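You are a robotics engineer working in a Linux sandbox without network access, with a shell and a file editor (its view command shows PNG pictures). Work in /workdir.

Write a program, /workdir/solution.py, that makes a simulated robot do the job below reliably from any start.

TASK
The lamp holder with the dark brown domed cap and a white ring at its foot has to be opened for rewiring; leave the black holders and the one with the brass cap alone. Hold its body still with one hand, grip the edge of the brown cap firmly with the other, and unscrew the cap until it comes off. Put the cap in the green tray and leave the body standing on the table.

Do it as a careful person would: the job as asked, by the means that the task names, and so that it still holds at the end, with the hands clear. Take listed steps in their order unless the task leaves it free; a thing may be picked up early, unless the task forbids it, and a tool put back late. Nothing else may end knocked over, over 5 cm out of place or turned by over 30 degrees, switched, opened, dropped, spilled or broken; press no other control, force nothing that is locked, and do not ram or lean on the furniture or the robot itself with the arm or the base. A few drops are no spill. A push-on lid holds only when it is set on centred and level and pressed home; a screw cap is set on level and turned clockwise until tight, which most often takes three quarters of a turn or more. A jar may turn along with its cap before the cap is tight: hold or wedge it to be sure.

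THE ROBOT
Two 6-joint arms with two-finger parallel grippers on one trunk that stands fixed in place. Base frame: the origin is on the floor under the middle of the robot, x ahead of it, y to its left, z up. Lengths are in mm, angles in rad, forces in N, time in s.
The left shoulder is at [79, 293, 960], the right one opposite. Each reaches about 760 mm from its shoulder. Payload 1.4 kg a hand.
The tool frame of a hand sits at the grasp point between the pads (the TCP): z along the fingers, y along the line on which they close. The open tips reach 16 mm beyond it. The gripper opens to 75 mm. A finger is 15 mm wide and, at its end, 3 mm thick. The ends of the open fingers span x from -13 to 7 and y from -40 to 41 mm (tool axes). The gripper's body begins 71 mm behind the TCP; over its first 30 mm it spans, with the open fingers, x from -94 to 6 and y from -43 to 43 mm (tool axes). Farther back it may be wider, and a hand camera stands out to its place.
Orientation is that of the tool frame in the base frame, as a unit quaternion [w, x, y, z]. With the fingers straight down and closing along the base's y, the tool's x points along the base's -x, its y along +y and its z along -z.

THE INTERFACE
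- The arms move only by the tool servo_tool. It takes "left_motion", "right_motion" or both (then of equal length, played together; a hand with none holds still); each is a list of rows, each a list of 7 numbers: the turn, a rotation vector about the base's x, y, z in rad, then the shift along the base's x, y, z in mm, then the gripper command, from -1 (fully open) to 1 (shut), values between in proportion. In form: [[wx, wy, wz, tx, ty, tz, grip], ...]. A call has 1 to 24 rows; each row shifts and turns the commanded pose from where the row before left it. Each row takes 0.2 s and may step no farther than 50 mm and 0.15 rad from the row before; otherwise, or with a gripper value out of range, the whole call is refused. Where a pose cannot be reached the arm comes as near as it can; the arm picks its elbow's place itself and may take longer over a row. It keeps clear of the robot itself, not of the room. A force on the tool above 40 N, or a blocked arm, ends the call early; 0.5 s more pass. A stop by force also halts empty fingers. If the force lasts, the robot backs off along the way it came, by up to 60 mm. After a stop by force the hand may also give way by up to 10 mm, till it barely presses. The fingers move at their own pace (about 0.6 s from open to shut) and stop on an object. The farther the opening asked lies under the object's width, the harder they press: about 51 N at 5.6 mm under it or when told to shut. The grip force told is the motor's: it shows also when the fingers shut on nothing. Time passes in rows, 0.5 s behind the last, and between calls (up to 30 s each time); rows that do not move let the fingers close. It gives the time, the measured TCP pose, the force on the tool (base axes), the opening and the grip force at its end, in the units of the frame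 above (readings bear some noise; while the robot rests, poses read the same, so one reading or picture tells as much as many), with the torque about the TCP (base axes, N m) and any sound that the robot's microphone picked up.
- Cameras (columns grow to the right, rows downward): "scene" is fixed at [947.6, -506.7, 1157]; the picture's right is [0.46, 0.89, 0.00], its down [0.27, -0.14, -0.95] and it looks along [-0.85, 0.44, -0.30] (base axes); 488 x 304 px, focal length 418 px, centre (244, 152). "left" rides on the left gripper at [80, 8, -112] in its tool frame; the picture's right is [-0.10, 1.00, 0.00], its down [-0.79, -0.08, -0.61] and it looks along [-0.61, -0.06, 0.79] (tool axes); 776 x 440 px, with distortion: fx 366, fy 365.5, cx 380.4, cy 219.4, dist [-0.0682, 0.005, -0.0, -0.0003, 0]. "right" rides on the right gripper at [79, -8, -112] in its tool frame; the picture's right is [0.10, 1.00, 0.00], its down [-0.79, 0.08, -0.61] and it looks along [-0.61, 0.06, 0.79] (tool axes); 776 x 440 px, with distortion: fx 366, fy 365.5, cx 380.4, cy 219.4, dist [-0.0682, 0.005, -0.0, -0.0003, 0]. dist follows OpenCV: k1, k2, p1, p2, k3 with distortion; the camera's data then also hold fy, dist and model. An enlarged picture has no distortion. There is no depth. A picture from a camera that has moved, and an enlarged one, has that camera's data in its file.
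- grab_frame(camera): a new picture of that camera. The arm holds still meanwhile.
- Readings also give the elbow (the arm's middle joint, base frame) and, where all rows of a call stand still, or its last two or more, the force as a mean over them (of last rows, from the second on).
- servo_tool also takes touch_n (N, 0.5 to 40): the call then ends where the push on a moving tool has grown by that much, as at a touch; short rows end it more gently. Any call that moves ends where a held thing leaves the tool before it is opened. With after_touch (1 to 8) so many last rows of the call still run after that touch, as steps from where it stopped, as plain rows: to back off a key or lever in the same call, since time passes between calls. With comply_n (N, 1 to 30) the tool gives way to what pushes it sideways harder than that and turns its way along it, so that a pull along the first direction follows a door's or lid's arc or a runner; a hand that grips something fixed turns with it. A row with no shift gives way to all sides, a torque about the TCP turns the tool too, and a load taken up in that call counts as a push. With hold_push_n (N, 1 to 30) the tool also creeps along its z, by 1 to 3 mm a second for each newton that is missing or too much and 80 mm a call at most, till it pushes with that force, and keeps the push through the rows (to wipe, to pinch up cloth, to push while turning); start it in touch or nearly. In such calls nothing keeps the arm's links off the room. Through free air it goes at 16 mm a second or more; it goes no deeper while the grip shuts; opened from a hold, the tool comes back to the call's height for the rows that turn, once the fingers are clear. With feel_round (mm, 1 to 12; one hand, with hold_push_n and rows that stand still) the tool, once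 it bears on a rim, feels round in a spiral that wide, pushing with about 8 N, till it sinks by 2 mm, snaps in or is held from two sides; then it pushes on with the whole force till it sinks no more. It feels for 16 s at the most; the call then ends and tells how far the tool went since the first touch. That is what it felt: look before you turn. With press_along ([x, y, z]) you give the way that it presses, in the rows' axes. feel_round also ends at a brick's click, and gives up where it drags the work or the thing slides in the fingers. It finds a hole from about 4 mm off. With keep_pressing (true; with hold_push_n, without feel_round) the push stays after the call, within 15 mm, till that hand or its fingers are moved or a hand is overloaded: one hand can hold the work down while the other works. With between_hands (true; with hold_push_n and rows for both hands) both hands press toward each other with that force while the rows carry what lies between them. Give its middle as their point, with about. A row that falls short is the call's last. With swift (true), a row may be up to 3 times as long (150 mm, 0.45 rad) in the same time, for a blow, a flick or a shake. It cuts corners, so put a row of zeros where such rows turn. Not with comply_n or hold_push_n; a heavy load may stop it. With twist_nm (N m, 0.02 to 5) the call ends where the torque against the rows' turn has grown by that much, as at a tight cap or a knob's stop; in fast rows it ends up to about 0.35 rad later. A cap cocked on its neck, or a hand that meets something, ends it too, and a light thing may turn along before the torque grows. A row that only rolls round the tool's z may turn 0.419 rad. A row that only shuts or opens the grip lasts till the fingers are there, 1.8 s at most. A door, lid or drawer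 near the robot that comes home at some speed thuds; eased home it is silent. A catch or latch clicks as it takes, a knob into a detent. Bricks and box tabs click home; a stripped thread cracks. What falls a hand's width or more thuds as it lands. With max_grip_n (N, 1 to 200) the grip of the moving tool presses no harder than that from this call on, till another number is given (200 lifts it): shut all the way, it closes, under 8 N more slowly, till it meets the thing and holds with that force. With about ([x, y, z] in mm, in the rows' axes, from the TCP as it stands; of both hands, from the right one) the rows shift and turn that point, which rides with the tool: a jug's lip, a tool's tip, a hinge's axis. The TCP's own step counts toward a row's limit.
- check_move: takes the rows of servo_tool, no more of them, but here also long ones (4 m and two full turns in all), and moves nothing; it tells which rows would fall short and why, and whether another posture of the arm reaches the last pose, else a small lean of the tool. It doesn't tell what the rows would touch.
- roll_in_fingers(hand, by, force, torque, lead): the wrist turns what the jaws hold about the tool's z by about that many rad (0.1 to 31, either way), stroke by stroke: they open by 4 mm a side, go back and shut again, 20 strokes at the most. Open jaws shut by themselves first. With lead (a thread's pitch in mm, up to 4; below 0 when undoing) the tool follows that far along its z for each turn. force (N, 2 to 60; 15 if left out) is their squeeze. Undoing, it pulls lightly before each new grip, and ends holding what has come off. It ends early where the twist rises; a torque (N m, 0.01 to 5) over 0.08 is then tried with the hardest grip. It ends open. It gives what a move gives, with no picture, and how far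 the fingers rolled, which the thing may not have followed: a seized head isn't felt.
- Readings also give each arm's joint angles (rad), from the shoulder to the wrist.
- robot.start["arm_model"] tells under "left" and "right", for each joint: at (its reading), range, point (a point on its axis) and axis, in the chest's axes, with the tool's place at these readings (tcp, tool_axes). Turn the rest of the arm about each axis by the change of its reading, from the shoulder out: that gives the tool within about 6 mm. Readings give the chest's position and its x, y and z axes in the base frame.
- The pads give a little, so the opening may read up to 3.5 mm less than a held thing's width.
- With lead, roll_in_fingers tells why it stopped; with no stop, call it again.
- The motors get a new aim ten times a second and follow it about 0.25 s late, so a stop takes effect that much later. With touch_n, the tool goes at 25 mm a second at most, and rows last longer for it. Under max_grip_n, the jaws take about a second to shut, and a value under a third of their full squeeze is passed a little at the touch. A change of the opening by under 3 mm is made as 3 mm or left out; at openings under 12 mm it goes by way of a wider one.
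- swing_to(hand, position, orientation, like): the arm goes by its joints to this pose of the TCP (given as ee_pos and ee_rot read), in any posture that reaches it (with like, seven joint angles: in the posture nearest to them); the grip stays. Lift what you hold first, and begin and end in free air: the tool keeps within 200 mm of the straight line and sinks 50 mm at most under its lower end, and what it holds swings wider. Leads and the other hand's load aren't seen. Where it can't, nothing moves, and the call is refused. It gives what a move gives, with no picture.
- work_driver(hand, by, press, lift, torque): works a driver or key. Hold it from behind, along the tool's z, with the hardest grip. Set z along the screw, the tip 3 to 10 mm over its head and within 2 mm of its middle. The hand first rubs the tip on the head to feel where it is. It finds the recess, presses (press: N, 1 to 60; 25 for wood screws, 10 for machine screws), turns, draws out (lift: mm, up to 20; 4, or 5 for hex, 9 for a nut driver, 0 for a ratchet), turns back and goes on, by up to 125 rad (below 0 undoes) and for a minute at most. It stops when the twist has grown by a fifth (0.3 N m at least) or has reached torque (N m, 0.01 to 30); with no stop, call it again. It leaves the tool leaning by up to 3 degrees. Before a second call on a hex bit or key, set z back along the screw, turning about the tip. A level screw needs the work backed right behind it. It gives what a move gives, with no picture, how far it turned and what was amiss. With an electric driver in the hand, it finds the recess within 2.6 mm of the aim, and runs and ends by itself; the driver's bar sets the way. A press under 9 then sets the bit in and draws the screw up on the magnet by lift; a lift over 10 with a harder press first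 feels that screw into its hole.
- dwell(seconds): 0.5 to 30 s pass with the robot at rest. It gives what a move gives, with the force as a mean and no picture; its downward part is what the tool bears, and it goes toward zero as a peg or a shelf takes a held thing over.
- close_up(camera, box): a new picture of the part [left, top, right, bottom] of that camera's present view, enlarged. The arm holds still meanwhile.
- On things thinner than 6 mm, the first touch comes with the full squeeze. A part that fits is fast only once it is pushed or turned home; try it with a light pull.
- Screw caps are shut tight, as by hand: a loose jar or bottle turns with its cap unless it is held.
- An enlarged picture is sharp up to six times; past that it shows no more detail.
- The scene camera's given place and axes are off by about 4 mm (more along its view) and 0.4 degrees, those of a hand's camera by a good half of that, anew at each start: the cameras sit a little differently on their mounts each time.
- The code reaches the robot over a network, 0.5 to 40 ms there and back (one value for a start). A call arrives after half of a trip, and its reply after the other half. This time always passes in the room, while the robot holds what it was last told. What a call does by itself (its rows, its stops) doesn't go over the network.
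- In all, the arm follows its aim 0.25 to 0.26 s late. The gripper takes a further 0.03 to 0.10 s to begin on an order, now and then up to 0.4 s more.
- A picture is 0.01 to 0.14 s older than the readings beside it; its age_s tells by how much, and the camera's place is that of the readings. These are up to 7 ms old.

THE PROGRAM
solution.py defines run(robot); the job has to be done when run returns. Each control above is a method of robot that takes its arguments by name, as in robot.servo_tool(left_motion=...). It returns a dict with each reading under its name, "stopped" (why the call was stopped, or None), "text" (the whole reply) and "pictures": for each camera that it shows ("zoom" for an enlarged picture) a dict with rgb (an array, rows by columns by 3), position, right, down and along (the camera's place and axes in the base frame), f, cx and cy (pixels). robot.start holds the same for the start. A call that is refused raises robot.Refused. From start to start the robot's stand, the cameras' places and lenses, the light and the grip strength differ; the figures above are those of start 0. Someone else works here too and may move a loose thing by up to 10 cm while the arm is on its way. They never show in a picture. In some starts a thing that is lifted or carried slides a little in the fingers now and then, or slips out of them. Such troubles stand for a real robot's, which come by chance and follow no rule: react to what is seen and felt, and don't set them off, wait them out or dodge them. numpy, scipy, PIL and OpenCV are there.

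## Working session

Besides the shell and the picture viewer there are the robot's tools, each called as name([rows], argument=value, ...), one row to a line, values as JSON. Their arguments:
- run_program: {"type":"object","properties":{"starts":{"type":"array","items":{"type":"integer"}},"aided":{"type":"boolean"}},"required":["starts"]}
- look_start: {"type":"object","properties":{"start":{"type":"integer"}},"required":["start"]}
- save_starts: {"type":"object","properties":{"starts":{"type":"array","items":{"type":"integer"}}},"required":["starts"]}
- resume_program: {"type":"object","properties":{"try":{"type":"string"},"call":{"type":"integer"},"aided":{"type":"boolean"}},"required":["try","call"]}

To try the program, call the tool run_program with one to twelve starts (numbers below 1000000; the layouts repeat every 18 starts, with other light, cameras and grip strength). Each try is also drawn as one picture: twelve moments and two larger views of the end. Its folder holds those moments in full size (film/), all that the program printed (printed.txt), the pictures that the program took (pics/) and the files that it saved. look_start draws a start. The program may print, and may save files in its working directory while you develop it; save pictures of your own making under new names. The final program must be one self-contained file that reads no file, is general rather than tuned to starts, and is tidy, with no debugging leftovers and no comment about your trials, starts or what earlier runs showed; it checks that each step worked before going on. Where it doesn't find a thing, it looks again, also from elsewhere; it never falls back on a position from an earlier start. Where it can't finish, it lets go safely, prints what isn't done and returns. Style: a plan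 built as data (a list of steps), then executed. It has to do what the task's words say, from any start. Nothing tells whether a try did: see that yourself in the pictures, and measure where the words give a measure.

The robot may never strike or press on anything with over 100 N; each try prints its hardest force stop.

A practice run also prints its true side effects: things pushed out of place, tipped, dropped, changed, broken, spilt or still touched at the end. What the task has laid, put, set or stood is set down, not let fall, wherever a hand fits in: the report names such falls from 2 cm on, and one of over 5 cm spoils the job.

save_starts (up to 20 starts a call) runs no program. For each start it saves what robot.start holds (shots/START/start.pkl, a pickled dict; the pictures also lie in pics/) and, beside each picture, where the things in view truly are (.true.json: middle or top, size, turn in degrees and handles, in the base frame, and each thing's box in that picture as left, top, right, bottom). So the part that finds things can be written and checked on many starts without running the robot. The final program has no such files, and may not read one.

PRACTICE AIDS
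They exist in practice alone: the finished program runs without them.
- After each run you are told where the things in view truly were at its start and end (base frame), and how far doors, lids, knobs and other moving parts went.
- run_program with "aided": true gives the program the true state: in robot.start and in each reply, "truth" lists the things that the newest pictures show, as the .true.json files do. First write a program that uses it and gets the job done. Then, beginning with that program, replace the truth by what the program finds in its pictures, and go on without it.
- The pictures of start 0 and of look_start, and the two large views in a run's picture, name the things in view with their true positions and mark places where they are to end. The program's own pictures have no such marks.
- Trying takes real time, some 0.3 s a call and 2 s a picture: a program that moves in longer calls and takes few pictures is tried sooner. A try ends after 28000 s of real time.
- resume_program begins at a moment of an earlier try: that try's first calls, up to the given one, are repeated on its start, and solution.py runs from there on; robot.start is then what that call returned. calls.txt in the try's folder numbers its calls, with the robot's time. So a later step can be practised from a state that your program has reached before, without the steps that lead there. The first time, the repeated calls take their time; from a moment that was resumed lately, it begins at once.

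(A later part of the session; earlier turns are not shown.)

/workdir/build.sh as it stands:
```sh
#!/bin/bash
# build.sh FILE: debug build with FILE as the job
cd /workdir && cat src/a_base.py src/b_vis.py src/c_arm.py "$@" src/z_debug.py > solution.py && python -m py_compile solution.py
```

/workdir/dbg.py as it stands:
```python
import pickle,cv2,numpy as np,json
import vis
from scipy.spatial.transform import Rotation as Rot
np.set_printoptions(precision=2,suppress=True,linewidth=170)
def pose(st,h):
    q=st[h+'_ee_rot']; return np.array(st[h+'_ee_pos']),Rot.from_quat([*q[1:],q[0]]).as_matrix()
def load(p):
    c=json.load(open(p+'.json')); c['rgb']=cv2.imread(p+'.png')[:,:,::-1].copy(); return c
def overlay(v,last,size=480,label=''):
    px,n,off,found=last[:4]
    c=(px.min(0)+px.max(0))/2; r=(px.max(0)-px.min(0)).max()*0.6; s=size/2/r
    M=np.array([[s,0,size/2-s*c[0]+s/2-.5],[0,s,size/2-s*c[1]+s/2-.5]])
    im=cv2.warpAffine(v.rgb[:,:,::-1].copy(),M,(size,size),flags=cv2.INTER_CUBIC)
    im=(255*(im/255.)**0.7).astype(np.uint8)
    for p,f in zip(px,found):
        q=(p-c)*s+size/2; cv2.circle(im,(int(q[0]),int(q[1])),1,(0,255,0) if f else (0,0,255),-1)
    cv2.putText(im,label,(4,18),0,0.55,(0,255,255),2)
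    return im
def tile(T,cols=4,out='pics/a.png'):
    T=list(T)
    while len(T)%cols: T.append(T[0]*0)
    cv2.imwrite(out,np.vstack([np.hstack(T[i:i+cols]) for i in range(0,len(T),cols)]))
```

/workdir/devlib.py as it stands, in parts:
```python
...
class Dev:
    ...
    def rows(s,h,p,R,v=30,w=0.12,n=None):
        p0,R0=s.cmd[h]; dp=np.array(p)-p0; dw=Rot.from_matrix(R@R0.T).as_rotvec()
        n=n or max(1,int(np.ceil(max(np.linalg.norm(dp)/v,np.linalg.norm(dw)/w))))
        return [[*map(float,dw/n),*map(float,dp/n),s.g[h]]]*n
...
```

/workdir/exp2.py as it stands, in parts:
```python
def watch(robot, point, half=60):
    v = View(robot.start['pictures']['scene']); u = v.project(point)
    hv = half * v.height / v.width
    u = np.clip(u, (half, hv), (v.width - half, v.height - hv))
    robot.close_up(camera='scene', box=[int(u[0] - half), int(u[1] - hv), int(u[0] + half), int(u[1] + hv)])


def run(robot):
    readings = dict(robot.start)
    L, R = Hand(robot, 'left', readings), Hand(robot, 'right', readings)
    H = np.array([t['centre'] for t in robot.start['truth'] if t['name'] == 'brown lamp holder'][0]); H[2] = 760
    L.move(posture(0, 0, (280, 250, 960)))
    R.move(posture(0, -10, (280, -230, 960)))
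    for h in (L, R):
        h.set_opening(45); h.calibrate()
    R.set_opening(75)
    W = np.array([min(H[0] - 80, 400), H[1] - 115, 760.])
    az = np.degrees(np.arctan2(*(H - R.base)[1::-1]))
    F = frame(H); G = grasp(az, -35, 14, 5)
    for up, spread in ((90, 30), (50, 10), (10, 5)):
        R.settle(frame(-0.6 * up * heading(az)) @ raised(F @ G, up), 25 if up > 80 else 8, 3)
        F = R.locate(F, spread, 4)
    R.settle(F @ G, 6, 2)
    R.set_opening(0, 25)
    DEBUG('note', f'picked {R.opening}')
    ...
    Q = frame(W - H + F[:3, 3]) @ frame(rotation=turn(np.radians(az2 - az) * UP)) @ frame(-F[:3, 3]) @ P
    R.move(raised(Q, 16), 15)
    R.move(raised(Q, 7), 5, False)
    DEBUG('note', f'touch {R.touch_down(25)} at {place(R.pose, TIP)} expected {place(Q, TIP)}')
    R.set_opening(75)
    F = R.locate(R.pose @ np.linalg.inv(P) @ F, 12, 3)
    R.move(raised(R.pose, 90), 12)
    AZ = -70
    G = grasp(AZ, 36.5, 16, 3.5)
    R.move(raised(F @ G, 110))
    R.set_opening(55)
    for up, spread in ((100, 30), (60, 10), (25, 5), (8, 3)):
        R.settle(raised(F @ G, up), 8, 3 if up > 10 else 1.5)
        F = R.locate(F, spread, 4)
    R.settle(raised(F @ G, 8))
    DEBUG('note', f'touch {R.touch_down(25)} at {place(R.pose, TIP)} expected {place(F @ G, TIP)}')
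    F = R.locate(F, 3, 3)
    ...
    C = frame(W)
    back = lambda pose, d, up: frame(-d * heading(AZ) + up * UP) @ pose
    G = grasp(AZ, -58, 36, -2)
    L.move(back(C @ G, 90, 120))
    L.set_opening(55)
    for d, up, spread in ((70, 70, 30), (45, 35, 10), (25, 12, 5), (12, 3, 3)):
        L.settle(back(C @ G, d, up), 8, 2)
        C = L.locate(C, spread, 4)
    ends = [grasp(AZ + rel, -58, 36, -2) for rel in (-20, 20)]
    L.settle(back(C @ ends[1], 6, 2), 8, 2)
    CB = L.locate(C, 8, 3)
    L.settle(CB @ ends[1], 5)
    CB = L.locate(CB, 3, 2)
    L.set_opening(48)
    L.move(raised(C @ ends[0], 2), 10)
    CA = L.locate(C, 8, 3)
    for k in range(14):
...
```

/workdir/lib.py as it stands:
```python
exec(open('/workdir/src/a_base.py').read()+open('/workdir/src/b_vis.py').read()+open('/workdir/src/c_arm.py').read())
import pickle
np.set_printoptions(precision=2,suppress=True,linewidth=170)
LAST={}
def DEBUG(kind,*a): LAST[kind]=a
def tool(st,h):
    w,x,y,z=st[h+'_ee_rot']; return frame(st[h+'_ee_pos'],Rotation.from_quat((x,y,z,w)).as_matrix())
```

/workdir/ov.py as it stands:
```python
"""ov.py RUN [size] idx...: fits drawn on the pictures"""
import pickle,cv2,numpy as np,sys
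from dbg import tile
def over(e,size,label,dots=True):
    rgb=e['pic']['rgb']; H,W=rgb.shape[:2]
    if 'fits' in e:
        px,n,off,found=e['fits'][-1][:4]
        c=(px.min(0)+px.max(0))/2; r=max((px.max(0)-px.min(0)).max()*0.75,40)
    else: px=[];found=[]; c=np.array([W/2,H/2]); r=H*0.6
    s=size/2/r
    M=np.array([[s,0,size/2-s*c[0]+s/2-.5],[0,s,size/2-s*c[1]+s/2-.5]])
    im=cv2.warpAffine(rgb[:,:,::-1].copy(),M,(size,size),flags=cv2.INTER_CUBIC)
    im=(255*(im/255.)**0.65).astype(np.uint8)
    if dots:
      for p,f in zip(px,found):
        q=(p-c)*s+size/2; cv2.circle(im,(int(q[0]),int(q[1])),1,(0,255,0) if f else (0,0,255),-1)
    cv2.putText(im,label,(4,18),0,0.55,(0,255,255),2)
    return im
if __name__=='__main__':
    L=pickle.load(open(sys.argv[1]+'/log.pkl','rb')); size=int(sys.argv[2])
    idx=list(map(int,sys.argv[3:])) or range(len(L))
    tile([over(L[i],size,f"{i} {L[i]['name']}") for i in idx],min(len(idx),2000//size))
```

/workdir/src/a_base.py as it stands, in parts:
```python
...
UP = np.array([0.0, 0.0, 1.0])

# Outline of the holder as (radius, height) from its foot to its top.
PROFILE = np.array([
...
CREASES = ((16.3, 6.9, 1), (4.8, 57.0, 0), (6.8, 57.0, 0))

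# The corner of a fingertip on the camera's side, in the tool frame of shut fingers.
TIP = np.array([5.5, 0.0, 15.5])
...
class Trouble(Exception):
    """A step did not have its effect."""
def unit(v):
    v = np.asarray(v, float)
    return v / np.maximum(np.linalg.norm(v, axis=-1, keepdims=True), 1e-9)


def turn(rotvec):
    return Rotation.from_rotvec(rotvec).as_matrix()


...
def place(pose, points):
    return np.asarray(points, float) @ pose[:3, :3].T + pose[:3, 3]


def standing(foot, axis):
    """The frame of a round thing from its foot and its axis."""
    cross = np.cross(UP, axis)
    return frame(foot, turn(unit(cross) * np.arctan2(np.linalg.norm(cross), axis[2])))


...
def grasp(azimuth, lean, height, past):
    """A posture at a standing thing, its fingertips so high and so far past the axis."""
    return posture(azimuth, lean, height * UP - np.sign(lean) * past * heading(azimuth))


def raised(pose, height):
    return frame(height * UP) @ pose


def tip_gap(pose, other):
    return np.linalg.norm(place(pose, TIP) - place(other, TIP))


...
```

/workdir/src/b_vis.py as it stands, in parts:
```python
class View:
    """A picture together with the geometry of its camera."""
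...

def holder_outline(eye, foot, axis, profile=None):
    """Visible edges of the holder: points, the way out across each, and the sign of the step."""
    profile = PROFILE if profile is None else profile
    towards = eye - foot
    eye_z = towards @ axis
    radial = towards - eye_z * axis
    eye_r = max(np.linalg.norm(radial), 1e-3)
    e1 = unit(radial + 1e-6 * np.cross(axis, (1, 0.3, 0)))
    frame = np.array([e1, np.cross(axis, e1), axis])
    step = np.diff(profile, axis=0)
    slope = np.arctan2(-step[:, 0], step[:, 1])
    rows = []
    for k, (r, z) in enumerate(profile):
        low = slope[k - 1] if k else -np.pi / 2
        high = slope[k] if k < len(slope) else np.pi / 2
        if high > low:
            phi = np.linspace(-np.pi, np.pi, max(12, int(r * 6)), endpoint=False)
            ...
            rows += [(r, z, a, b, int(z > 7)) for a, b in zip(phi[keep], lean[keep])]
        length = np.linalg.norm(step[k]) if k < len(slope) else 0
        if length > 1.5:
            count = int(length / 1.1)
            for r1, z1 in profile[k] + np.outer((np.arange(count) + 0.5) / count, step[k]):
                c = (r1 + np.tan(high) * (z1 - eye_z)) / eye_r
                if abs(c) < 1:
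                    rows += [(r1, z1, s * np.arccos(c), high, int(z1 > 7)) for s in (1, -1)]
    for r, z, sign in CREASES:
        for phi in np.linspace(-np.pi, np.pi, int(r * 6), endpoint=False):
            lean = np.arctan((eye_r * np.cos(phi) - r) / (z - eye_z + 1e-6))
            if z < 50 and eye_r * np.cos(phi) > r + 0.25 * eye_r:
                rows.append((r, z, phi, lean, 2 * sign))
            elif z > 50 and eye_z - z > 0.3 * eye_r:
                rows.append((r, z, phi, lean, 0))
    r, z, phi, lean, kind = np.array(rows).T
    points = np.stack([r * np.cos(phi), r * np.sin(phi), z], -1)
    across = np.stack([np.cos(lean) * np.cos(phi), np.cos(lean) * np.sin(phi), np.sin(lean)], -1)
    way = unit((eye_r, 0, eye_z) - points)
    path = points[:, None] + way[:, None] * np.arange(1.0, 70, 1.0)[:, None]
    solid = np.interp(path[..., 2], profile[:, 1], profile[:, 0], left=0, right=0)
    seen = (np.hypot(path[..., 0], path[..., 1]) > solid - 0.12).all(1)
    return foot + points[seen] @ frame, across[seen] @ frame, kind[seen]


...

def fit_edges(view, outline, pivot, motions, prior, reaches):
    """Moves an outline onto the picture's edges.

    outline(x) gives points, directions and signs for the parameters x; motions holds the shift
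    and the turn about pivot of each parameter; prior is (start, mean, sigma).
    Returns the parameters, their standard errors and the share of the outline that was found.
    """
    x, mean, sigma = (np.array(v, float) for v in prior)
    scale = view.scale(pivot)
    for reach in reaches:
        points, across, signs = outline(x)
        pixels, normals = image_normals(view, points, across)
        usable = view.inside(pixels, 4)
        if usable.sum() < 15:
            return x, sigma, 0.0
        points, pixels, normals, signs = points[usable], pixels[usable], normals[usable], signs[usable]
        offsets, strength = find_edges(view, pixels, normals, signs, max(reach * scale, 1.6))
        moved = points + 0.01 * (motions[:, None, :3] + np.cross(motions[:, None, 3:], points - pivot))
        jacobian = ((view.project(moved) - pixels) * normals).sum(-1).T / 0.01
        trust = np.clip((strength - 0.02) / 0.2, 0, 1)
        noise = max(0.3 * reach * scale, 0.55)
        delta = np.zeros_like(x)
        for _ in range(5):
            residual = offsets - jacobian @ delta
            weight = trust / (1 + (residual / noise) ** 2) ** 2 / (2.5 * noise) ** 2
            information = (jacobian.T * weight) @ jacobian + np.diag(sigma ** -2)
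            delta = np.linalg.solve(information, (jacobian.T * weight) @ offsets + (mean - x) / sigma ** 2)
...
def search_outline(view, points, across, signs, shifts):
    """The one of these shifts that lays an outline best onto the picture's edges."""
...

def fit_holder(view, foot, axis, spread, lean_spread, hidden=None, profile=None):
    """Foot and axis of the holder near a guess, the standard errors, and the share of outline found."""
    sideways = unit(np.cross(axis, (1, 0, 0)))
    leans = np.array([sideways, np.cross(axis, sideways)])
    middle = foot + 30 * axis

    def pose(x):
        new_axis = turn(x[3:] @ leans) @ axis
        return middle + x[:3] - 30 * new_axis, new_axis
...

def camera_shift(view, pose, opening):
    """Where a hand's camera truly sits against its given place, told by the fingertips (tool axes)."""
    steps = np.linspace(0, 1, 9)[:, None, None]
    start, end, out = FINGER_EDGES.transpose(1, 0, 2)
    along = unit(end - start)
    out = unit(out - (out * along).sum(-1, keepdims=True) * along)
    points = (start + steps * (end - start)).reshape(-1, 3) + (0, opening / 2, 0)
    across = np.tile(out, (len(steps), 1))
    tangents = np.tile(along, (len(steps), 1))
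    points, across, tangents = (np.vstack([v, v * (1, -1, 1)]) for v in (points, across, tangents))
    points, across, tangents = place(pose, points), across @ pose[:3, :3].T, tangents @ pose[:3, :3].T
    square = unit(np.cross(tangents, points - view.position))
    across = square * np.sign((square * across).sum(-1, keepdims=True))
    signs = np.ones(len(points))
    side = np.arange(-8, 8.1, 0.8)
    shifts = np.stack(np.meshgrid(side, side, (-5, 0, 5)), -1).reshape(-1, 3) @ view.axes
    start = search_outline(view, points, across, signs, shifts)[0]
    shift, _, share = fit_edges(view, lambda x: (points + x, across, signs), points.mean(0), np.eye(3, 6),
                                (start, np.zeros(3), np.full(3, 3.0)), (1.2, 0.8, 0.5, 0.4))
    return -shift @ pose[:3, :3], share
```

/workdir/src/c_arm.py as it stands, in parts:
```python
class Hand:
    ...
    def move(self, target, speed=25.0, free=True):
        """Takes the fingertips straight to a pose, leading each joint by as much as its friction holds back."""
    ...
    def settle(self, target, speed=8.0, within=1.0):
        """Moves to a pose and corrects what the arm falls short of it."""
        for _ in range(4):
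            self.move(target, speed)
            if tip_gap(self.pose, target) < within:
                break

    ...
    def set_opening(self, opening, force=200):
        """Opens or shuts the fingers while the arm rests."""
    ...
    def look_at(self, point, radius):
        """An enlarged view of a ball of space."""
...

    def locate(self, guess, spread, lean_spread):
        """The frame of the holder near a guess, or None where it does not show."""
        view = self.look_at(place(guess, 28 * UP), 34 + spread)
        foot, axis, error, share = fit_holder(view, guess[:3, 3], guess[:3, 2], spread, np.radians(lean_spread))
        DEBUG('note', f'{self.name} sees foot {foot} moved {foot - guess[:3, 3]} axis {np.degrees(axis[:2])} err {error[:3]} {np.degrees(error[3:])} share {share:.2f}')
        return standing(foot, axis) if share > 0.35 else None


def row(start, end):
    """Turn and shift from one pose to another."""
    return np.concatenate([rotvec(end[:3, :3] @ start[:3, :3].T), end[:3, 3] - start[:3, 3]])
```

View /workdir/pics/a.png

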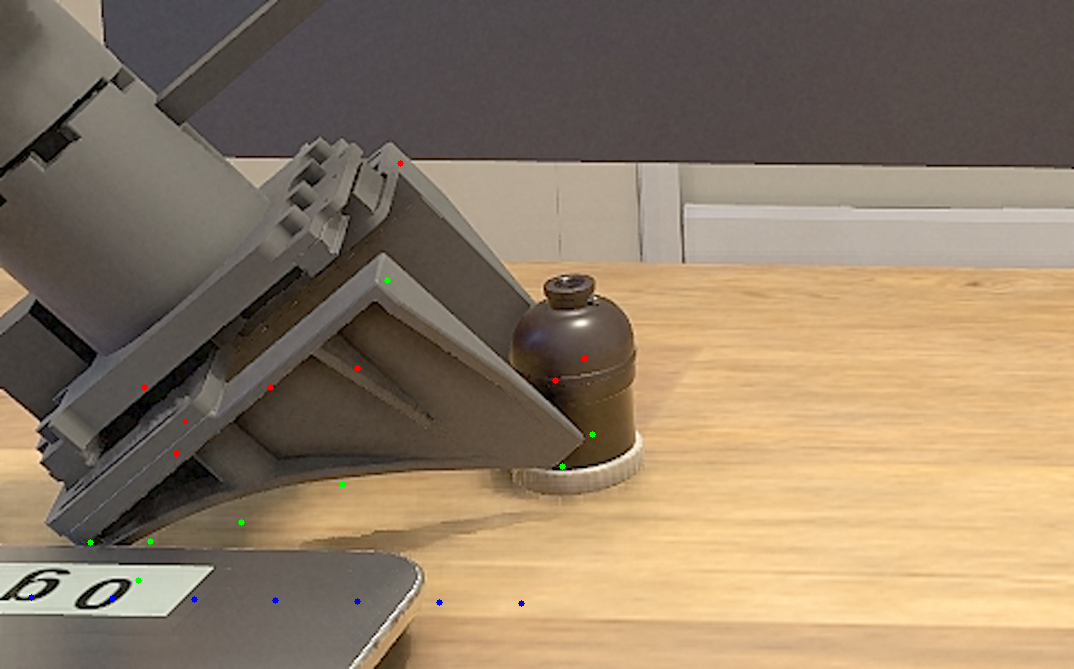

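```bash
cd /workdir && python - <<'E'
s=open('src/a_base.py').read()
a=s.index("# Outline of the holder"); b=s.index("# The corner of a fingertip")
s=s[:a]+'''# Outlines as (radius, height) from foot to top, and the circles that show as edges within them:
# (radius, height, 1 where the side toward the foot is the brighter one).
BODY = np.array([(18.0, 0.0), (18.0, 6.7), (16.3, 6.9), (16.3, 26.9), (17.1, 27.0), (17.1, 33.1),
                 (15.0, 33.2), (15.0, 41.0)])
CAP = np.array([(17.65, 0.0), (17.65, 2.1), (17.15, 2.4), (17.1, 4.7), (16.7, 7.7), (15.65, 10.7),
                (13.8, 13.7), (11.1, 16.1), (6.1, 18.1), (6.1, 20.2), (6.8, 20.3), (6.8, 23.7)])
BODY_CREASES = ((16.3, 6.9, 1),)
CAP_CREASES = ((4.8, 23.7, 0), (6.8, 23.7, 0))
CAP_SEAT = 33.3

'''+s[b:]
open('src/a_base.py','w').write(s)

s=open('src/b_vis.py').read()
a=s.index("def holder_outline"); b=s.index("    towards = eye - foot")
s=s[:a]+'''def holder_shape(lift):
    """Profile and creases of the holder with its cap so far up; None stands for no cap."""
    if lift is None:
        return BODY, BODY_CREASES
    rim = CAP_SEAT + max(lift, 0.0)
    neck = [(BODY[-1, 0], rim - 0.05)]
    creases = BODY_CREASES + tuple((r, z + rim, sign) for r, z, sign in CAP_CREASES)
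    return np.vstack([BODY[:-1], neck, CAP + (0, rim)]), creases


def round_outline(eye, foot, axis, profile, creases):
    """Visible edges of a round thing: points, the way out across each, and the sign of the step."""
'''+s[b:]
s=s.replace("    frame = np.array([e1, np.cross(axis, e1), axis])","    axes = np.array([e1, np.cross(axis, e1), axis])")
s=s.replace("return foot + points[seen] @ frame, across[seen] @ frame, kind[seen]","return foot + points[seen] @ axes, across[seen] @ axes, signs[seen]")
s=s.replace('''    for r, z, sign in CREASES:
        for phi in np.linspace(-np.pi, np.pi, int(r * 6), endpoint=False):
            lean = np.arctan((eye_r * np.cos(phi) - r) / (z - eye_z + 1e-6))
            if z < 50 and eye_r * np.cos(phi) > r + 0.25 * eye_r:
                rows.append((r, z, phi, lean, 2 * sign))
            elif z > 50 and eye_z - z > 0.3 * eye_r:
                rows.append((r, z, phi, lean, 0))
    r, z, phi, lean, kind = np.array(rows).T
''','''    for r, z, sign in creases:
        for phi in np.linspace(-np.pi, np.pi, int(r * 6), endpoint=False):
            lean = np.arctan((eye_r * np.cos(phi) - r) / (z - eye_z + 1e-6))
            if sign and eye_r * np.cos(phi) > r + 0.25 * eye_r:
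                rows.append((r, z, phi, lean + np.pi * (lean > 0), sign))
            elif not sign and eye_z - z > 0.3 * eye_r:
                rows.append((r, z, phi, lean, 0))
    r, z, phi, lean, signs = np.array(rows).T
''')
a=s.index("def fit_edges"); b=s.index("    x, mean, sigma =")
s=s[:a]+'''def fit_edges(view, outline, prior, reaches):
    """Moves an outline onto the picture's edges.

    outline(x) gives points, directions and signs for the parameters x, and how each parameter
    moves each point; prior is (start, mean, sigma).
    Returns the parameters, their standard errors and the share of the outline that was found.
    """
'''+s[b:]
s=s.replace('''    scale = view.scale(pivot)
    for reach in reaches:
        points, across, signs = outline(x)
''','''    for reach in reaches:
        points, across, signs, motions = outline(x)
        scale = view.scale(points.mean(0))
''')
s=s.replace('''        moved = points + 0.01 * (motions[:, None, :3] + np.cross(motions[:, None, 3:], points - pivot))
''','''        moved = points + 0.01 * motions[:, usable]
''')
a=s.index("def fit_holder"); b=s.index("def camera_shift")
s=s[:a]+'''def fit_holder(view, guess, lift, spread, lean_spread, lift_spread):
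    """The holder near a guess: its frame, the lift of its cap, and the share of its outline that shows."""
    middle, leans = place(guess, 30 * UP), guess[:3, :2].T

    def pose(x):
        axis = turn(x[3:5] @ leans) @ guess[:3, 2]
        return middle + x[:3] - 30 * axis, axis

    def outline(x):
        foot, axis = pose(x)
        points, across, signs = round_outline(view.position, foot, axis, *holder_shape(None if lift is None else lift + x[5]))
        on_cap = ((points - foot) @ axis > CAP_SEAT - 0.05) & (lift is not None)
        motions = [*(np.tile(way, (len(points), 1)) for way in np.eye(3)),
                   *(np.cross(way, points - middle - x[:3]) for way in leans), np.outer(on_cap, axis)]
        return points, across, signs, np.array(motions)

    x = np.zeros(6)
    if spread > 2:
        sight = unit(middle - view.position)
        right = unit(np.cross(view.axes[1], sight))
        basis = np.array([right, np.cross(sight, right), sight])
        for span, pitch, depth in ((spread, 1.5, np.linspace(-1, 1, 5) * min(spread, 24)),
                                   (2.0, 0.7, np.linspace(-1, 1, 7) * min(spread, 8))):
            side = np.arange(-span, span + 0.1, pitch)
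            shifts = np.stack(np.meshgrid(side, side, depth), -1).reshape(-1, 3) @ basis
            x[:3] += search_outline(view, *(v[::2] for v in outline(x)[:3]), shifts)[0]
    sigma = [spread] * 3 + [np.radians(lean_spread)] * 2 + [max(lift_spread, 0.01)]
    x, error, share = fit_edges(view, outline, (x, np.zeros(6), sigma), (2.0, 1.5, 1.0, 0.7, 0.5, 0.4))
    return standing(*pose(x)), None if lift is None else max(lift + x[5], 0.0), share


'''+s[b:]
s=s.replace('''    shift, _, share = fit_edges(view, lambda x: (points + x, across, signs), points.mean(0), np.eye(3, 6),
                                (start''','''    motions = np.tile(np.eye(3)[:, None], (1, len(points), 1))
    shift, _, share = fit_edges(view, lambda x: (points + x, across, signs, motions),
                                (start''')
open('src/b_vis.py','w').write(s)

s=open('src/c_arm.py').read()
a=s.index("    def locate"); b=s.index("def row(")
s=s[:a]+'''    def locate(self, guess, spread, lean_spread, lift=0.0, lift_spread=0.0):
        """The frame of the holder near a guess and the lift of its cap."""
        view = self.look_at(place(guess, 28 * UP), 36 + spread)
        DEBUG('data', view.position, guess, lift, spread, lean_spread, lift_spread)
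        found, lift, share = fit_holder(view, guess, lift, spread, lean_spread, lift_spread)
        DEBUG('note', f'{self.name} sees foot {found[:3, 3]} moved {found[:3, 3] - guess[:3, 3]} axis {np.degrees(found[:2, 2])} lift {lift and round(lift, 2)} share {share:.2f}')
        if share < 0.35:
            raise Trouble("the holder is not where it was seen")
        return found, lift


'''+s[b:]
open('src/c_arm.py','w').write(s)

s=open('exp2.py').read()
import re
s=s[:s.index("    ends = [")]
s=re.sub(r"= ([LR])\.locate\((.*)\)\n",r"= \1.locate(\2)[0]\n",s)
s=s.replace("grasp(AZ, 36.5, 16, 3.5)","grasp(AZ, 37.5, 11, 4)").replace("H[0] - 80","H[0] - 110").replace("-58","-59")
s+='''    ends = [grasp(AZ + rel, -59, 37, -2) for rel in (-22, 18)]
    L.settle(back(C @ ends[1], 6, 2), 8, 2)
    CB = L.locate(C, 8, 3)[0]
    L.settle(CB @ ends[1], 5, 2)
    CB = L.locate(CB, 3, 2)[0]
    watch(robot, W + 80 * UP, 130)
    L.set_opening(48)
    L.move(raised(C @ ends[0], 2), 10)
    CA = L.locate(C, 8, 3)[0]
    watch(robot, W + 80 * UP, 130)
    lift = 0
    for k in range(45):
        L.move(CA @ raised(ends[0], lift), 10)
        CA, lift = L.locate(CA, 3, 2, lift, 0.7)
        if tip_gap(L.pose, CA @ raised(ends[0], lift)) > 2.2:
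            L.settle(CA @ raised(ends[0], lift), 5, 1.8)
        L.set_opening(0)
        L.move(CB @ raised(ends[1], lift), 8, False)
        P, Q = L.pose, R.pose
        L.move(raised(P, 8), 4, False)
        rise = place(L.pose, TIP)[2] - place(P, TIP)[2], place(R.pose, TIP)[2] - place(Q, TIP)[2]
        DEBUG('note', f'stroke {k} {L.opening} hold {R.opening} rise {np.array(rise)}')
        if rise[0] - rise[1] > 5.5:
            break
        L.move(P, 4, False)
        L.set_opening(48)
        CB, lift = L.locate(CB, 3, 2, lift, 0.7)
    watch(robot, W + 30 * UP, 45)
    watch(robot, W + 80 * UP, 130)
    L.look_at(place(CB, 30 * UP), 45)
    L.move(raised(L.pose, 4), 4)
    L.move(back(L.pose, 25, 3), 6)
    watch(robot, W + 30 * UP, 60)
    L.look_at(place(CB, 30 * UP), 45)
    L.move(back(L.pose, 40, 10), 10)
    watch(robot, W + 30 * UP, 45)
    L.look_at(place(CB, 30 * UP), 45)
    R.look_at(place(F, 30 * UP), 36)
'''
open('exp2.py','w').write(s)
E
./build.sh exp2.py; python - <<'E'
from lib import *
L=pickle.load(open('runs/010_start1/log.pkl','rb'))
l=[i for i,e in enumerate(L) if e['name']=='left_zoom'][-28:]
G=standing([328.8,-219.8,785.1],unit([-.03,.07,1])); lift=0
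for i in l[1::2]:
    G,lift,sh=fit_holder(View(L[i]['pic'],tool(L[i]['st'],'left')[:3,:3]@[3.9,0,0]),G,lift,3,2,0.7); print(G[:3,3],np.degrees(G[:2,2]),round(lift,2),round(sh,2))
E
```

```text
[ 328.92 -219.67  785.08] [-1.74  4.23] 0.0 0.83
[ 328.4  -220.39  785.08] [-1.78  4.76] 0.0 0.83
[ 328.06 -221.15  785.06] [-1.79  4.87] 0.0 0.81
[ 327.55 -221.13  785.44] [-1.91  5.1 ] 0.0 0.77
[ 327.82 -219.96  785.62] [-2.53  5.5 ] 0.0 0.72
[ 327.86 -219.46  785.11] [-1.32  3.34] 0.97 0.81
[ 328.45 -220.3   784.75] [-1.21  3.41] 1.29 0.83
[ 328.8  -219.51  784.78] [-1.57  3.29] 1.46 0.82
[ 328.99 -219.75  785.26] [-1.5   3.34] 1.78 0.8
[ 328.31 -220.04  784.79] [-1.11  3.37] 2.11 0.83
[ 328.87 -220.57  784.8 ] [-1.43  3.45] 2.25 0.8
[ 328.36 -220.63  784.41] [-1.35  3.58] 2.56 0.8
[ 329.33 -219.83  784.69] [-1.2   3.57] 2.78 0.82
[ 329.47 -220.31  784.79] [-1.53  3.69] 2.89 0.79
```

run_program(starts=[1], aided=true)

```text
start 1: the program crashed; ended at 199 s after 203 calls; force stops 0; side effects: brown holder was pushed out of place; brown holder is still touched; brown holder/cap is still touched; picture: runs/011_start1/film.png
truly, at the start (base frame, mm): brown lamp holder middle [420.0, -90.0, 780.0], turned 180.0 degrees; sorting tray middle [320.0, 90.0, 774.0], turned 180.0 degrees; brown lamp holder cap middle [420.0, -90.0, 805.0], turned 180.0 degrees; sorting tray middle [478.0, 60.0, 774.0], turned 179.0 degrees; kitchen scale tare button middle [452.0, -345.0, 779.0], slid to -0.0 (shut 0.0, open 2.0); kitchen scale middle [538.0, -290.0, 769.0], turned -90.0 degrees; screwdriver middle [445.0, 399.0, 768.0], turned 0.0 degrees; dusting brush middle [670.0, -150.0, 768.0], turned -6.0 degrees; bulb carton middle [686.0, 295.0, 785.0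], turned 178.0 degrees
truly, at the end (base frame, mm): brown lamp holder middle [318.0, -210.0, 783.0], turned 168.0 degrees; brown lamp holder cap middle [319.0, -215.0, 810.0], turned -5.0 degrees; kitchen scale tare button middle [452.0, -345.0, 779.0], slid to -0.0 (shut 0.0, open 2.0); kitchen scale middle [538.0, -290.0, 769.0], turned -90.0 degrees; sorting tray middle [320.0, 90.0, 774.0], turned 180.0 degrees; sorting tray middle [478.0, 60.0, 774.0], turned 179.0 degrees
truly, parts that move: kitchen scale tare button slides from 0 (shut) to 2 (open) mm: -0 at the start, -0 to -0 on the way, -0 at the end; lot two bulb carton flap turns from 0 (shut) to 170 (open) degrees: 0 at the start, 0 to 0 on the way, 0 at the end
Traceback (most recent call last):
  File "solution.py", line 615, in run
    _run(_Spy(robot))
    ~~~~^^^^^^^^^^^^^
  File "solution.py", line 549, in run
    L.move(CB @ raised(ends[1], lift), 8, False)
    ~~~~~~^^^^^^^^^^^^^^^^^^^^^^^^^^^^^^^^^^^^^^
  File "solution.py", line 399, in move
    self.follow(aims)
    ~~~~~~~~~~~^^^^^^
  File "solution.py", line 380, in follow
    raise Trouble(f"the {self.name} hand was stopped: {reply['stopped']}")
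<run_path>.Trouble: the left hand was stopped: stopped in row 8 (left hand): the held thing left the tool; the commanded pose is now the measured one
```

```bash
cd /workdir && grep "tip in\|held\|stroke\|left sees" runs/011_start1/trace.txt | sed 's/moved.*axis/axis/' | cut -c1-130; tail -12 runs/011_start1/trace.txt | cut -c1-150;  python - <<'E'
import pickle
from ov import *
L=pickle.load(open('runs/011_start1/log.pkl','rb'))
l=[i for i,e in enumerate(L) if e['name']=='left_zoom'][-10:]
sc=[i for i,e in enumerate(L) if e['name']=='scene_zoom']
tile([over(L[i],330,f"{i}",True) for k,i in enumerate(l+sc[-2:])],6)
E
```

```text
[10] tip in holder [-0.6  3.2  8.6]
[10] held 34.2
[13] left sees foot [ 310.9 -226.7  786.9] axis [-1.6  3. ] lift 0.0 share 0.75
[14] left sees foot [ 308.7 -225.8  785.4] axis [-2.6  4.2] lift 0.0 share 0.65
[15] left sees foot [ 306.4 -224.2  785.3] axis [-2.6  4.2] lift 0.0 share 0.74
[16] left sees foot [ 305.3 -223.9  784.5] axis [-2.5  4.5] lift 0.0 share 0.85
[17] left sees foot [ 303.6 -223.   784.4] axis [-2.1  4.9] lift 0.0 share 0.85
[18] left sees foot [ 303.7 -222.8  784.5] axis [-2.3  5.2] lift 0.0 share 0.88
[20] left sees foot [ 307.7 -223.1  779.8] axis [-2.4  4.2] lift 0.0 share 0.73
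[22] left sees foot [ 308.8 -223.2  780.7] axis [-3.1  4. ] lift 0.0 share 0.78
[22] stroke 0 32.0 hold 34.2 rise [2.2 2. ]
[23] left sees foot [ 303.7 -221.3  786.3] axis [-2.2  5.4] lift 0.0 share 0.85
[24] left sees foot [ 307.1 -221.1  781.3] axis [-2.7  3.8] lift 0.0 share 0.77
[24] stroke 1 32.2 hold 34.2 rise [2.1 1.7]
[25] left sees foot [ 303.7 -220.8  786.4] axis [-2.2  5.9] lift 0.26 share 0.86
[26] left sees foot [ 306.7 -220.6  781.4] axis [-2.4  4.8] lift 0.0 share 0.76
[26] stroke 2 31.5 hold 34.2 rise [2.5 1.3]
[27] left sees foot [ 302.8 -220.   786.7] axis [-2.2  6. ] lift 0.26 share 0.81
[28] left sees foot [ 306.8 -219.7  781.5] axis [-2.7  5.3] lift 0.23 share 0.82
[28] stroke 3 31.8 hold 34.2 rise [1.8 1.7]
[29] left sees foot [ 302.7 -219.8  786.3] axis [-2.3  5.9] lift 0.47 share 0.78
[30] left sees foot [ 307.3 -219.6  781.9] axis [-2.8  5.6] lift 0.34 share 0.79
[30] stroke 4 32.0 hold 34.2 rise [2.1 1.6]
[31] left sees foot [ 302.4 -219.6  786.4] axis [-2.1  6. ] lift 0.66 share 0.77
[32] left sees foot [ 306.4 -219.8  781.2] axis [-2.6  5.4] lift 0.63 share 0.77
[32] stroke 5 31.8 hold 34.2 rise [2.4 1.7]
[33] left sees foot [ 303.6 -220.4  786. ] axis [-1.9  5.9] lift 1.12 share 0.84
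[34] left sees foot [ 306.5 -220.3  781.6] axis [-2.6  4.8] lift 0.89 share 0.75
[34] stroke 6 31.5 hold 34.2 rise [2.1 1.8]
[35] left sees foot [ 303.8 -220.6  785.9] axis [-1.7  5.5] lift 1.4 share 0.82
[36] left sees foot [ 306.6 -220.3  780.5] axis [-2.1  4.3] lift 1.13 share 0.75
[36] stroke 7 31.2 hold 34.2 rise [2.  1.3]
[37] left sees foot [ 303.7 -221.4  785.6] axis [-1.7  5.4] lift 1.61 share 0.82
[38] left sees foot [ 306.4 -220.7  780.6] axis [-2.2  4.2] lift 1.3 share 0.72
[38] stroke 8 32.0 hold 34.2 rise [2.  1.4]
[39] left sees foot [ 302.5 -220.9  786.2] axis [-1.7  5. ] lift 1.67 share 0.80
[40] left sees foot [ 306.6 -220.3  781.2] axis [-2.2  4. ] lift 1.54 share 0.73
[40] stroke 9 31.5 hold 34.2 rise [2.4 2.4]
[41] left sees foot [ 302.8 -221.2  785.9] axis [-1.8  5.4] lift 2.05 share 0.81
[42] left sees foot [ 306.7 -220.7  781.5] axis [-2.4  4.3] lift 1.8 share 0.74
[42] stroke 10 31.5 hold 34.2 rise [3.1 1.7]
[43] left sees foot [ 302.4 -221.6  785.9] axis [-1.8  5.7] lift 2.29 share 0.80
[44] left sees foot [ 306.7 -220.5  781.5] axis [-2.5  4.6] lift 1.99 share 0.76
[44] stroke 11 32.0 hold 34.2 rise [2.3 2.2]
[45] left sees foot [ 302.4 -221.1  786.1] axis [-1.7  5.9] lift 2.55 share 0.79
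[46] left sees foot [ 306.9 -220.4  781.4] axis [-2.5  5. ] lift 2.18 share 0.73
[46] stroke 12 31.5 hold 34.2 rise [2.2 1.6]
[47] left sees foot [ 302.3 -221.3  786. ] axis [-1.8  5.9] lift 2.71 share 0.82
[48] left sees foot [ 307.  -220.4  781.4] axis [-2.3  4.8] lift 2.46 share 0.73
[48] stroke 13 32.0 hold 34.2 rise [4.4 0. ]
[49] left sees foot [ 303.  -221.8  785.4] axis [-2.   6.4] lift 2.88 share 0.80
[50] left sees foot [ 307.6 -220.8  781.2] axis [-2.7  5.2] lift 2.57 share 0.73
   #203 !! ['stopped in row 8 (left hand): the held thing left the tool; the commanded pose is now the measured one']
   #187 l t183 tip [ 298.8 -215.   825.4] err [-0.4  0.9 -0.1] 0.1deg F [1.3, -1.2, 2.1] M [0.18, 0.08, -0.02] op 31.5
[47] left sees foot [ 302.3 -221.3  786. ] moved [-0.2 -0.2 -0. ] axis [-1.8  5.9] lift 2.71 share 0.82
   #190 l t186 tip [ 305.2 -215.8  820.9] err [ 0.1 -0.9  0.2] 0.3deg F [-3.0, 1.3, 1.1] M [-0.05, -0.02, 0.09] op 48.5
[48] left sees foot [ 307.  -220.4  781.4] moved [ 0.1 -0.1  0. ] axis [-2.3  4.8] lift 2.46 share 0.73
   #194 l t190 tip [ 299.8 -215.9  827.3] err [-0.1 -0.2  2.2] 0.6deg F [0.4, 1.4, -2.3] M [-0.08, -0.07, -0.05] op 32.0
   #195 l t191 tip [ 299.5 -213.5  831.8] err [-0.2  2.4 -3.6] 0.8deg F [0.0, -0.3, -4.0] M [-0.06, -0.04, -0.03] op 32.0
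[48] stroke 13 32.0 hold 34.2 rise [4.4 0. ]
   #196 l t192 tip [ 299.3 -216.1  825.4] err [-0.4 -0.2 -2. ] 0.3deg F [-1.2, 0.8, 3.3] M [0.1, 0.02, -0.04] op 31.8
[49] left sees foot [ 303.  -221.8  785.4] moved [ 0.8 -0.5 -0.6] axis [-2.   6.4] lift 2.88 share 0.80
   #199 l t194 tip [ 305.3 -215.1  820.7] err [-0.1  0.  -0.3] 0.2deg F [-0.9, -0.2, -0.5] M [-0.08, 0.02, 0.03] op 47.8
[50] left sees foot [ 307.6 -220.8  781.2] moved [ 0.6 -0.4 -0.2] axis [-2.7  5.2] lift 2.57 share 0.73
   #203 !! ['stopped in row 8 (left hand): the held thing left the tool; the commanded pose is now the measured one']
```

View /workdir/pics/a.png

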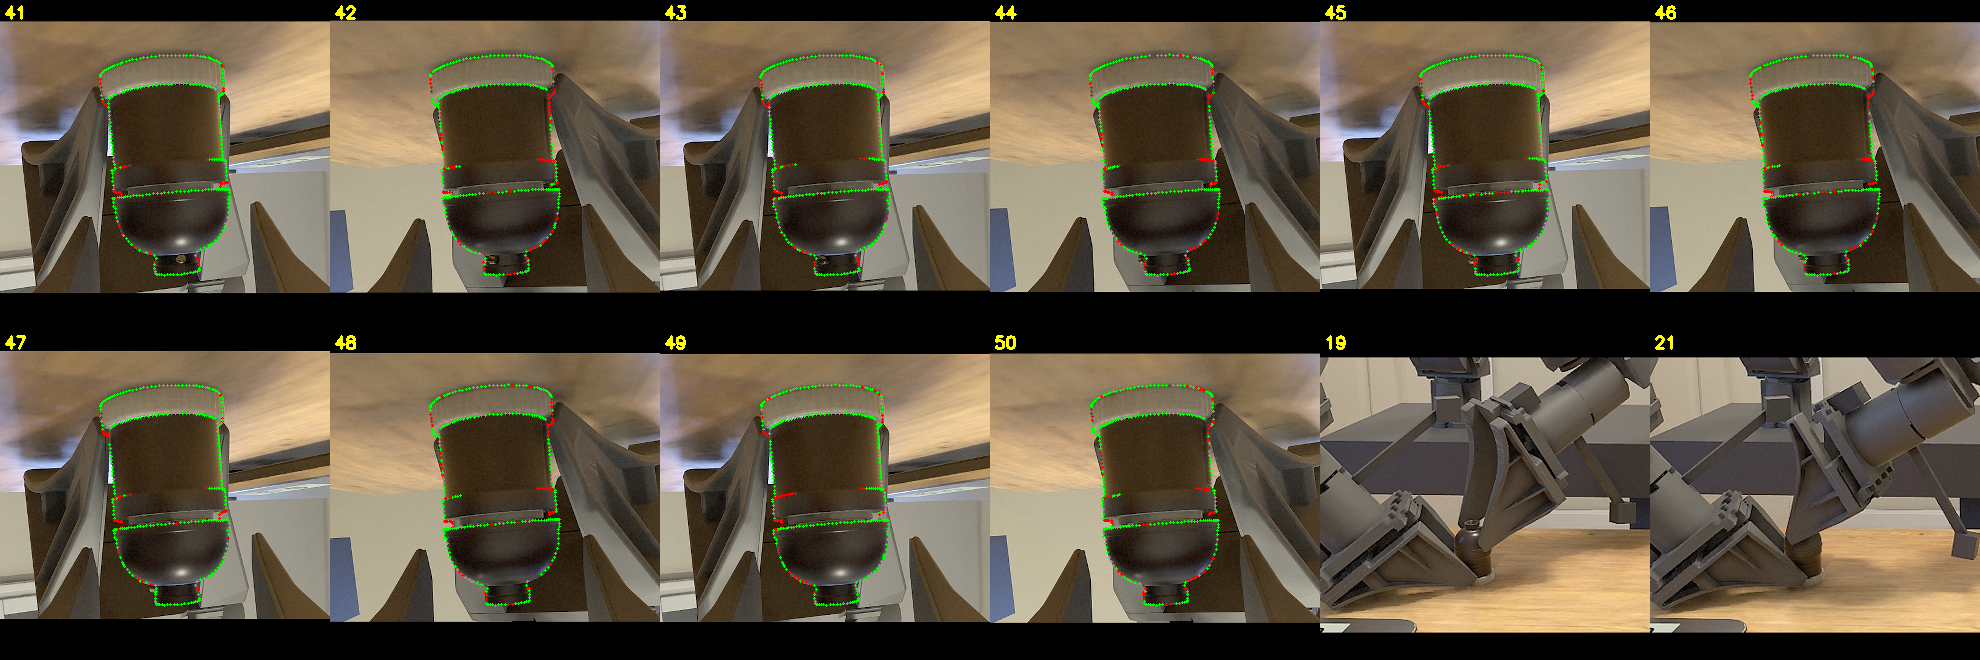

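```bash
cd /workdir && ls runs/011_start1/film runs/011_start1/pics | tail -30 | tr '\n' ' '; for r in 009 010 011; do echo $r; grep -A7 picked runs/${r}_start1/trace.txt | cut -c1-110; done; grep -A8 "stroke 12" runs/011_start1/trace.txt | head -1
```

```text
159_zoom.json 159_zoom.png 167_zoom.json 167_zoom.png 169_zoom.json 169_zoom.png 177_zoom.json 177_zoom.png 179_zoom.json 179_zoom.png 187_zoom.json 187_zoom.png 189_zoom.json 189_zoom.png 197_zoom.json 197_zoom.png 199_zoom.json 199_zoom.png 207_zoom.json 207_zoom.png 209_zoom.json 209_zoom.png 217_zoom.json 217_zoom.png 219_zoom.json 219_zoom.png 227_zoom.json 227_zoom.png 229_zoom.json 229_zoom.png 009
[4] picked 34.0
   #19 r t18 tip [426.  -85.8 788.4] err [-1.9 -1.8 -2.6] 0.6deg F [-0.3, 0.1, -2.7] M [0.01, -0.13, 0.03] op 
   #20 r t21 tip [ 345.9 -200.2  790.2] err [-2.3 -0.2 -0.8] 0.4deg F [5.3, 3.4, -3.7] M [-0.03, 0.05, -0.07] 
   #21 r t22 tip [ 344.3 -201.4  779.3] err [-4.  -1.5 -2.7] 0.6deg F [-0.4, 1.5, 1.8] M [-0.04, 0.06, -0.02] 
   #22 r t22 tip [ 341.4 -202.1  773.8] err [-2.8 -0.7 -2.4] 0.5deg F [-1.3, -0.5, 2.5] M [-0.04, 0.13, 0.02] 
   #23 r t23 tip [ 344.8 -201.8  773.8] err [ 0.5 -0.3  0.5] 0.2deg F [-2.3, 1.9, 5.1] M [-0.04, 0.05, -0.09] 
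   #24 r t24 tip [ 346.9 -199.4  773.6] err [2.6 2.  3.4] 1.0deg F [-0.8, -0.5, 6.3] M [-0.12, 0.15, -0.03] op
   #25 r t26 tip [ 352.1 -198.5  773.3] err [7.8 3.  6.1] 2.0deg F [-1.5, 0.4, 7.4] M [-0.07, 0.19, -0.02] op 
010
[4] picked 34.0
   #20 r t19 tip [426.5 -85.2 789.6] err [-2.1 -2.  -2.6] 0.6deg F [-0.2, -0.8, -4.5] M [0.01, -0.08, -0.01] o
   #21 r t22 tip [ 346.7 -199.4  792. ] err [-2.4 -0.1 -0.2] 0.5deg F [4.9, 3.0, -2.4] M [-0.05, 0.09, -0.03] 
   #22 r t22 tip [ 344.4 -199.4  779.9] err [-4.6 -0.1 -3.3] 0.9deg F [-1.7, 0.3, 2.8] M [-0.09, 0.09, -0.03] 
   #23 r t23 tip [ 342.8 -200.1  775. ] err [-1.7 -0.7 -1.9] 0.3deg F [-2.1, 0.0, 2.7] M [-0.03, 0.1, -0.03] o
   #24 r t24 tip [ 346.1 -197.7  774.8] err [1.6 1.7 0.8] 0.5deg F [-2.7, -1.8, 3.7] M [0.01, 0.0, 0.04] op 34
   #25 r t25 tip [ 349.  -197.5  774.6] err [4.6 1.9 3.7] 1.4deg F [-1.5, -0.8, 7.2] M [-0.09, 0.15, -0.09] op
[4] touch True at [ 349.  -196.8  775.2] expected [ 349.  -199.3  776.2]
011
[4] picked 34.0
   #18 r t18 tip [427.6 -85.5 789.8] err [-2.2 -2.3 -2.5] 0.5deg F [0.4, 0.6, -3.8] M [0.0, -0.07, 0.0] op 34.
   #19 r t21 tip [ 317.9 -200.5  791.9] err [-2.3 -1.1 -0.4] 0.4deg F [3.2, 2.8, -1.0] M [-0.01, 0.04, 0.01] o
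   #20 r t22 tip [ 317.2 -200.6  781.3] err [-3.  -1.3 -2. ] 0.4deg F [-0.6, -1.5, 2.9] M [-0.04, 0.06, 0.01] 
   #21 r t23 tip [ 314.3 -202.2  777. ] err [-3.  -1.5 -1.3] 0.6deg F [-0.3, -0.1, 1.6] M [-0.03, 0.03, 0.0] o
   #22 r t24 tip [ 317.  -200.5  775.3] err [-0.2  0.1 -0. ] 0.1deg F [0.8, -1.8, 2.9] M [0.04, 0.14, 0.03] op
   #23 r t24 tip [ 321.  -200.   774.7] err [3.8 0.6 2.4] 0.9deg F [-2.2, 1.3, 7.7] M [-0.11, 0.16, -0.09] op 
   #24 r t26 tip [ 324.  -198.1  774.6] err [6.7 2.5 5.3] 1.7deg F [-2.3, -0.7, 5.6] M [0.04, 0.02, 0.0] op 34
[46] stroke 12 31.5 hold 34.2 rise [2.2 1.6]
```

View /workdir/runs/011_start1/film.png

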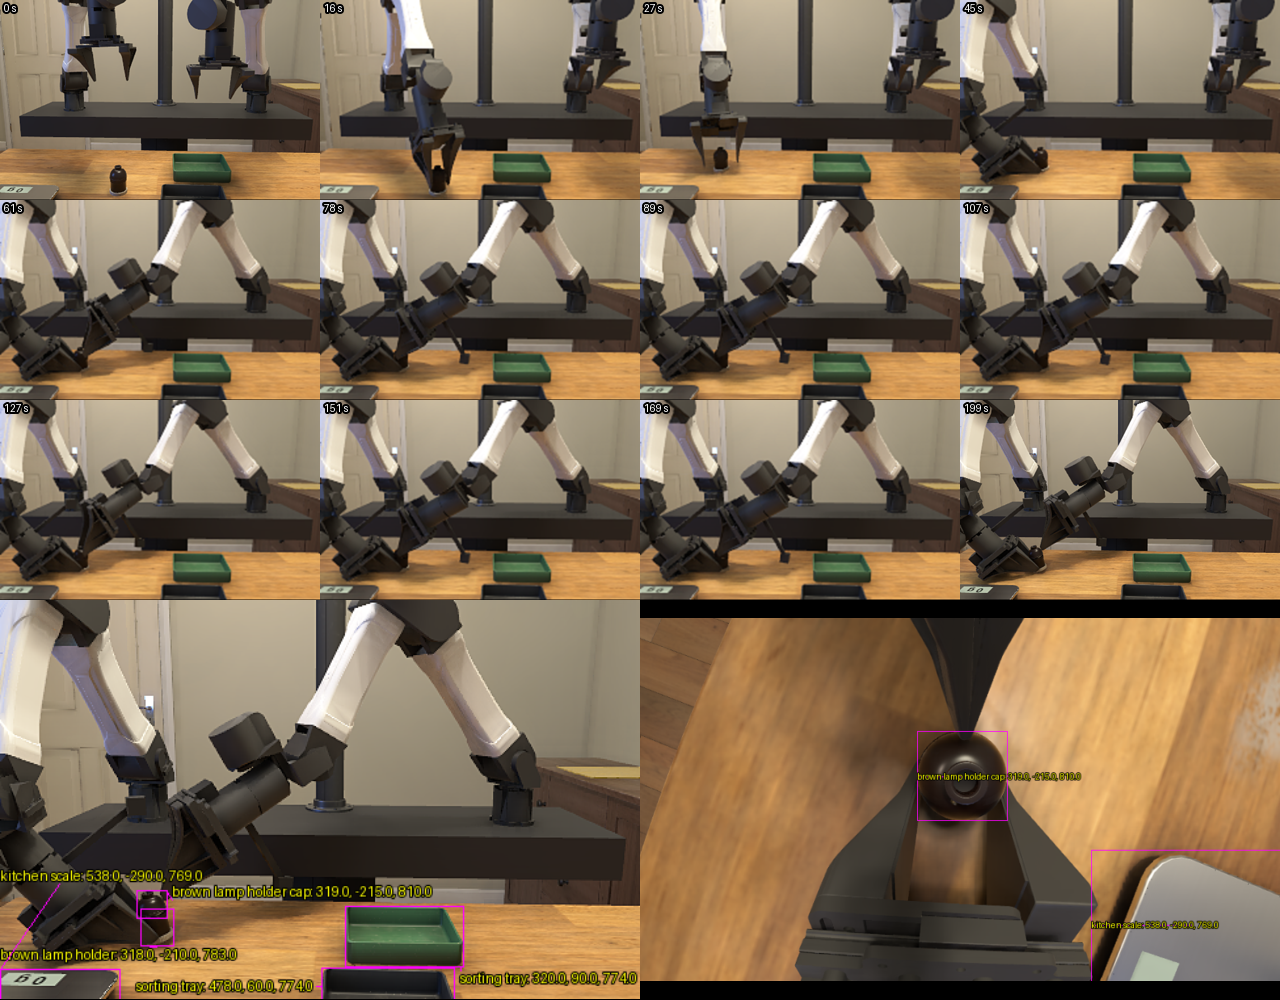

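```bash
cd /workdir && python - <<'E'
from lib import *
from dbg import tile
L=pickle.load(open('runs/011_start1/log.pkl','rb'))
T=[]
for i in (19,21):
    e=L[i]; v=View(e['pic']); k=1.6
    im=cv2.resize(v.rgb[:,:,::-1].copy(),None,fx=k,fy=k,interpolation=cv2.INTER_CUBIC); im=(255*(im/255.)**0.55).astype(np.uint8)
    T.append(im); print(v.scale(np.array([310,-205,900.]))*k)
tile(T,2)
E
```

```text
1.930397345987958
1.930397345987958
```

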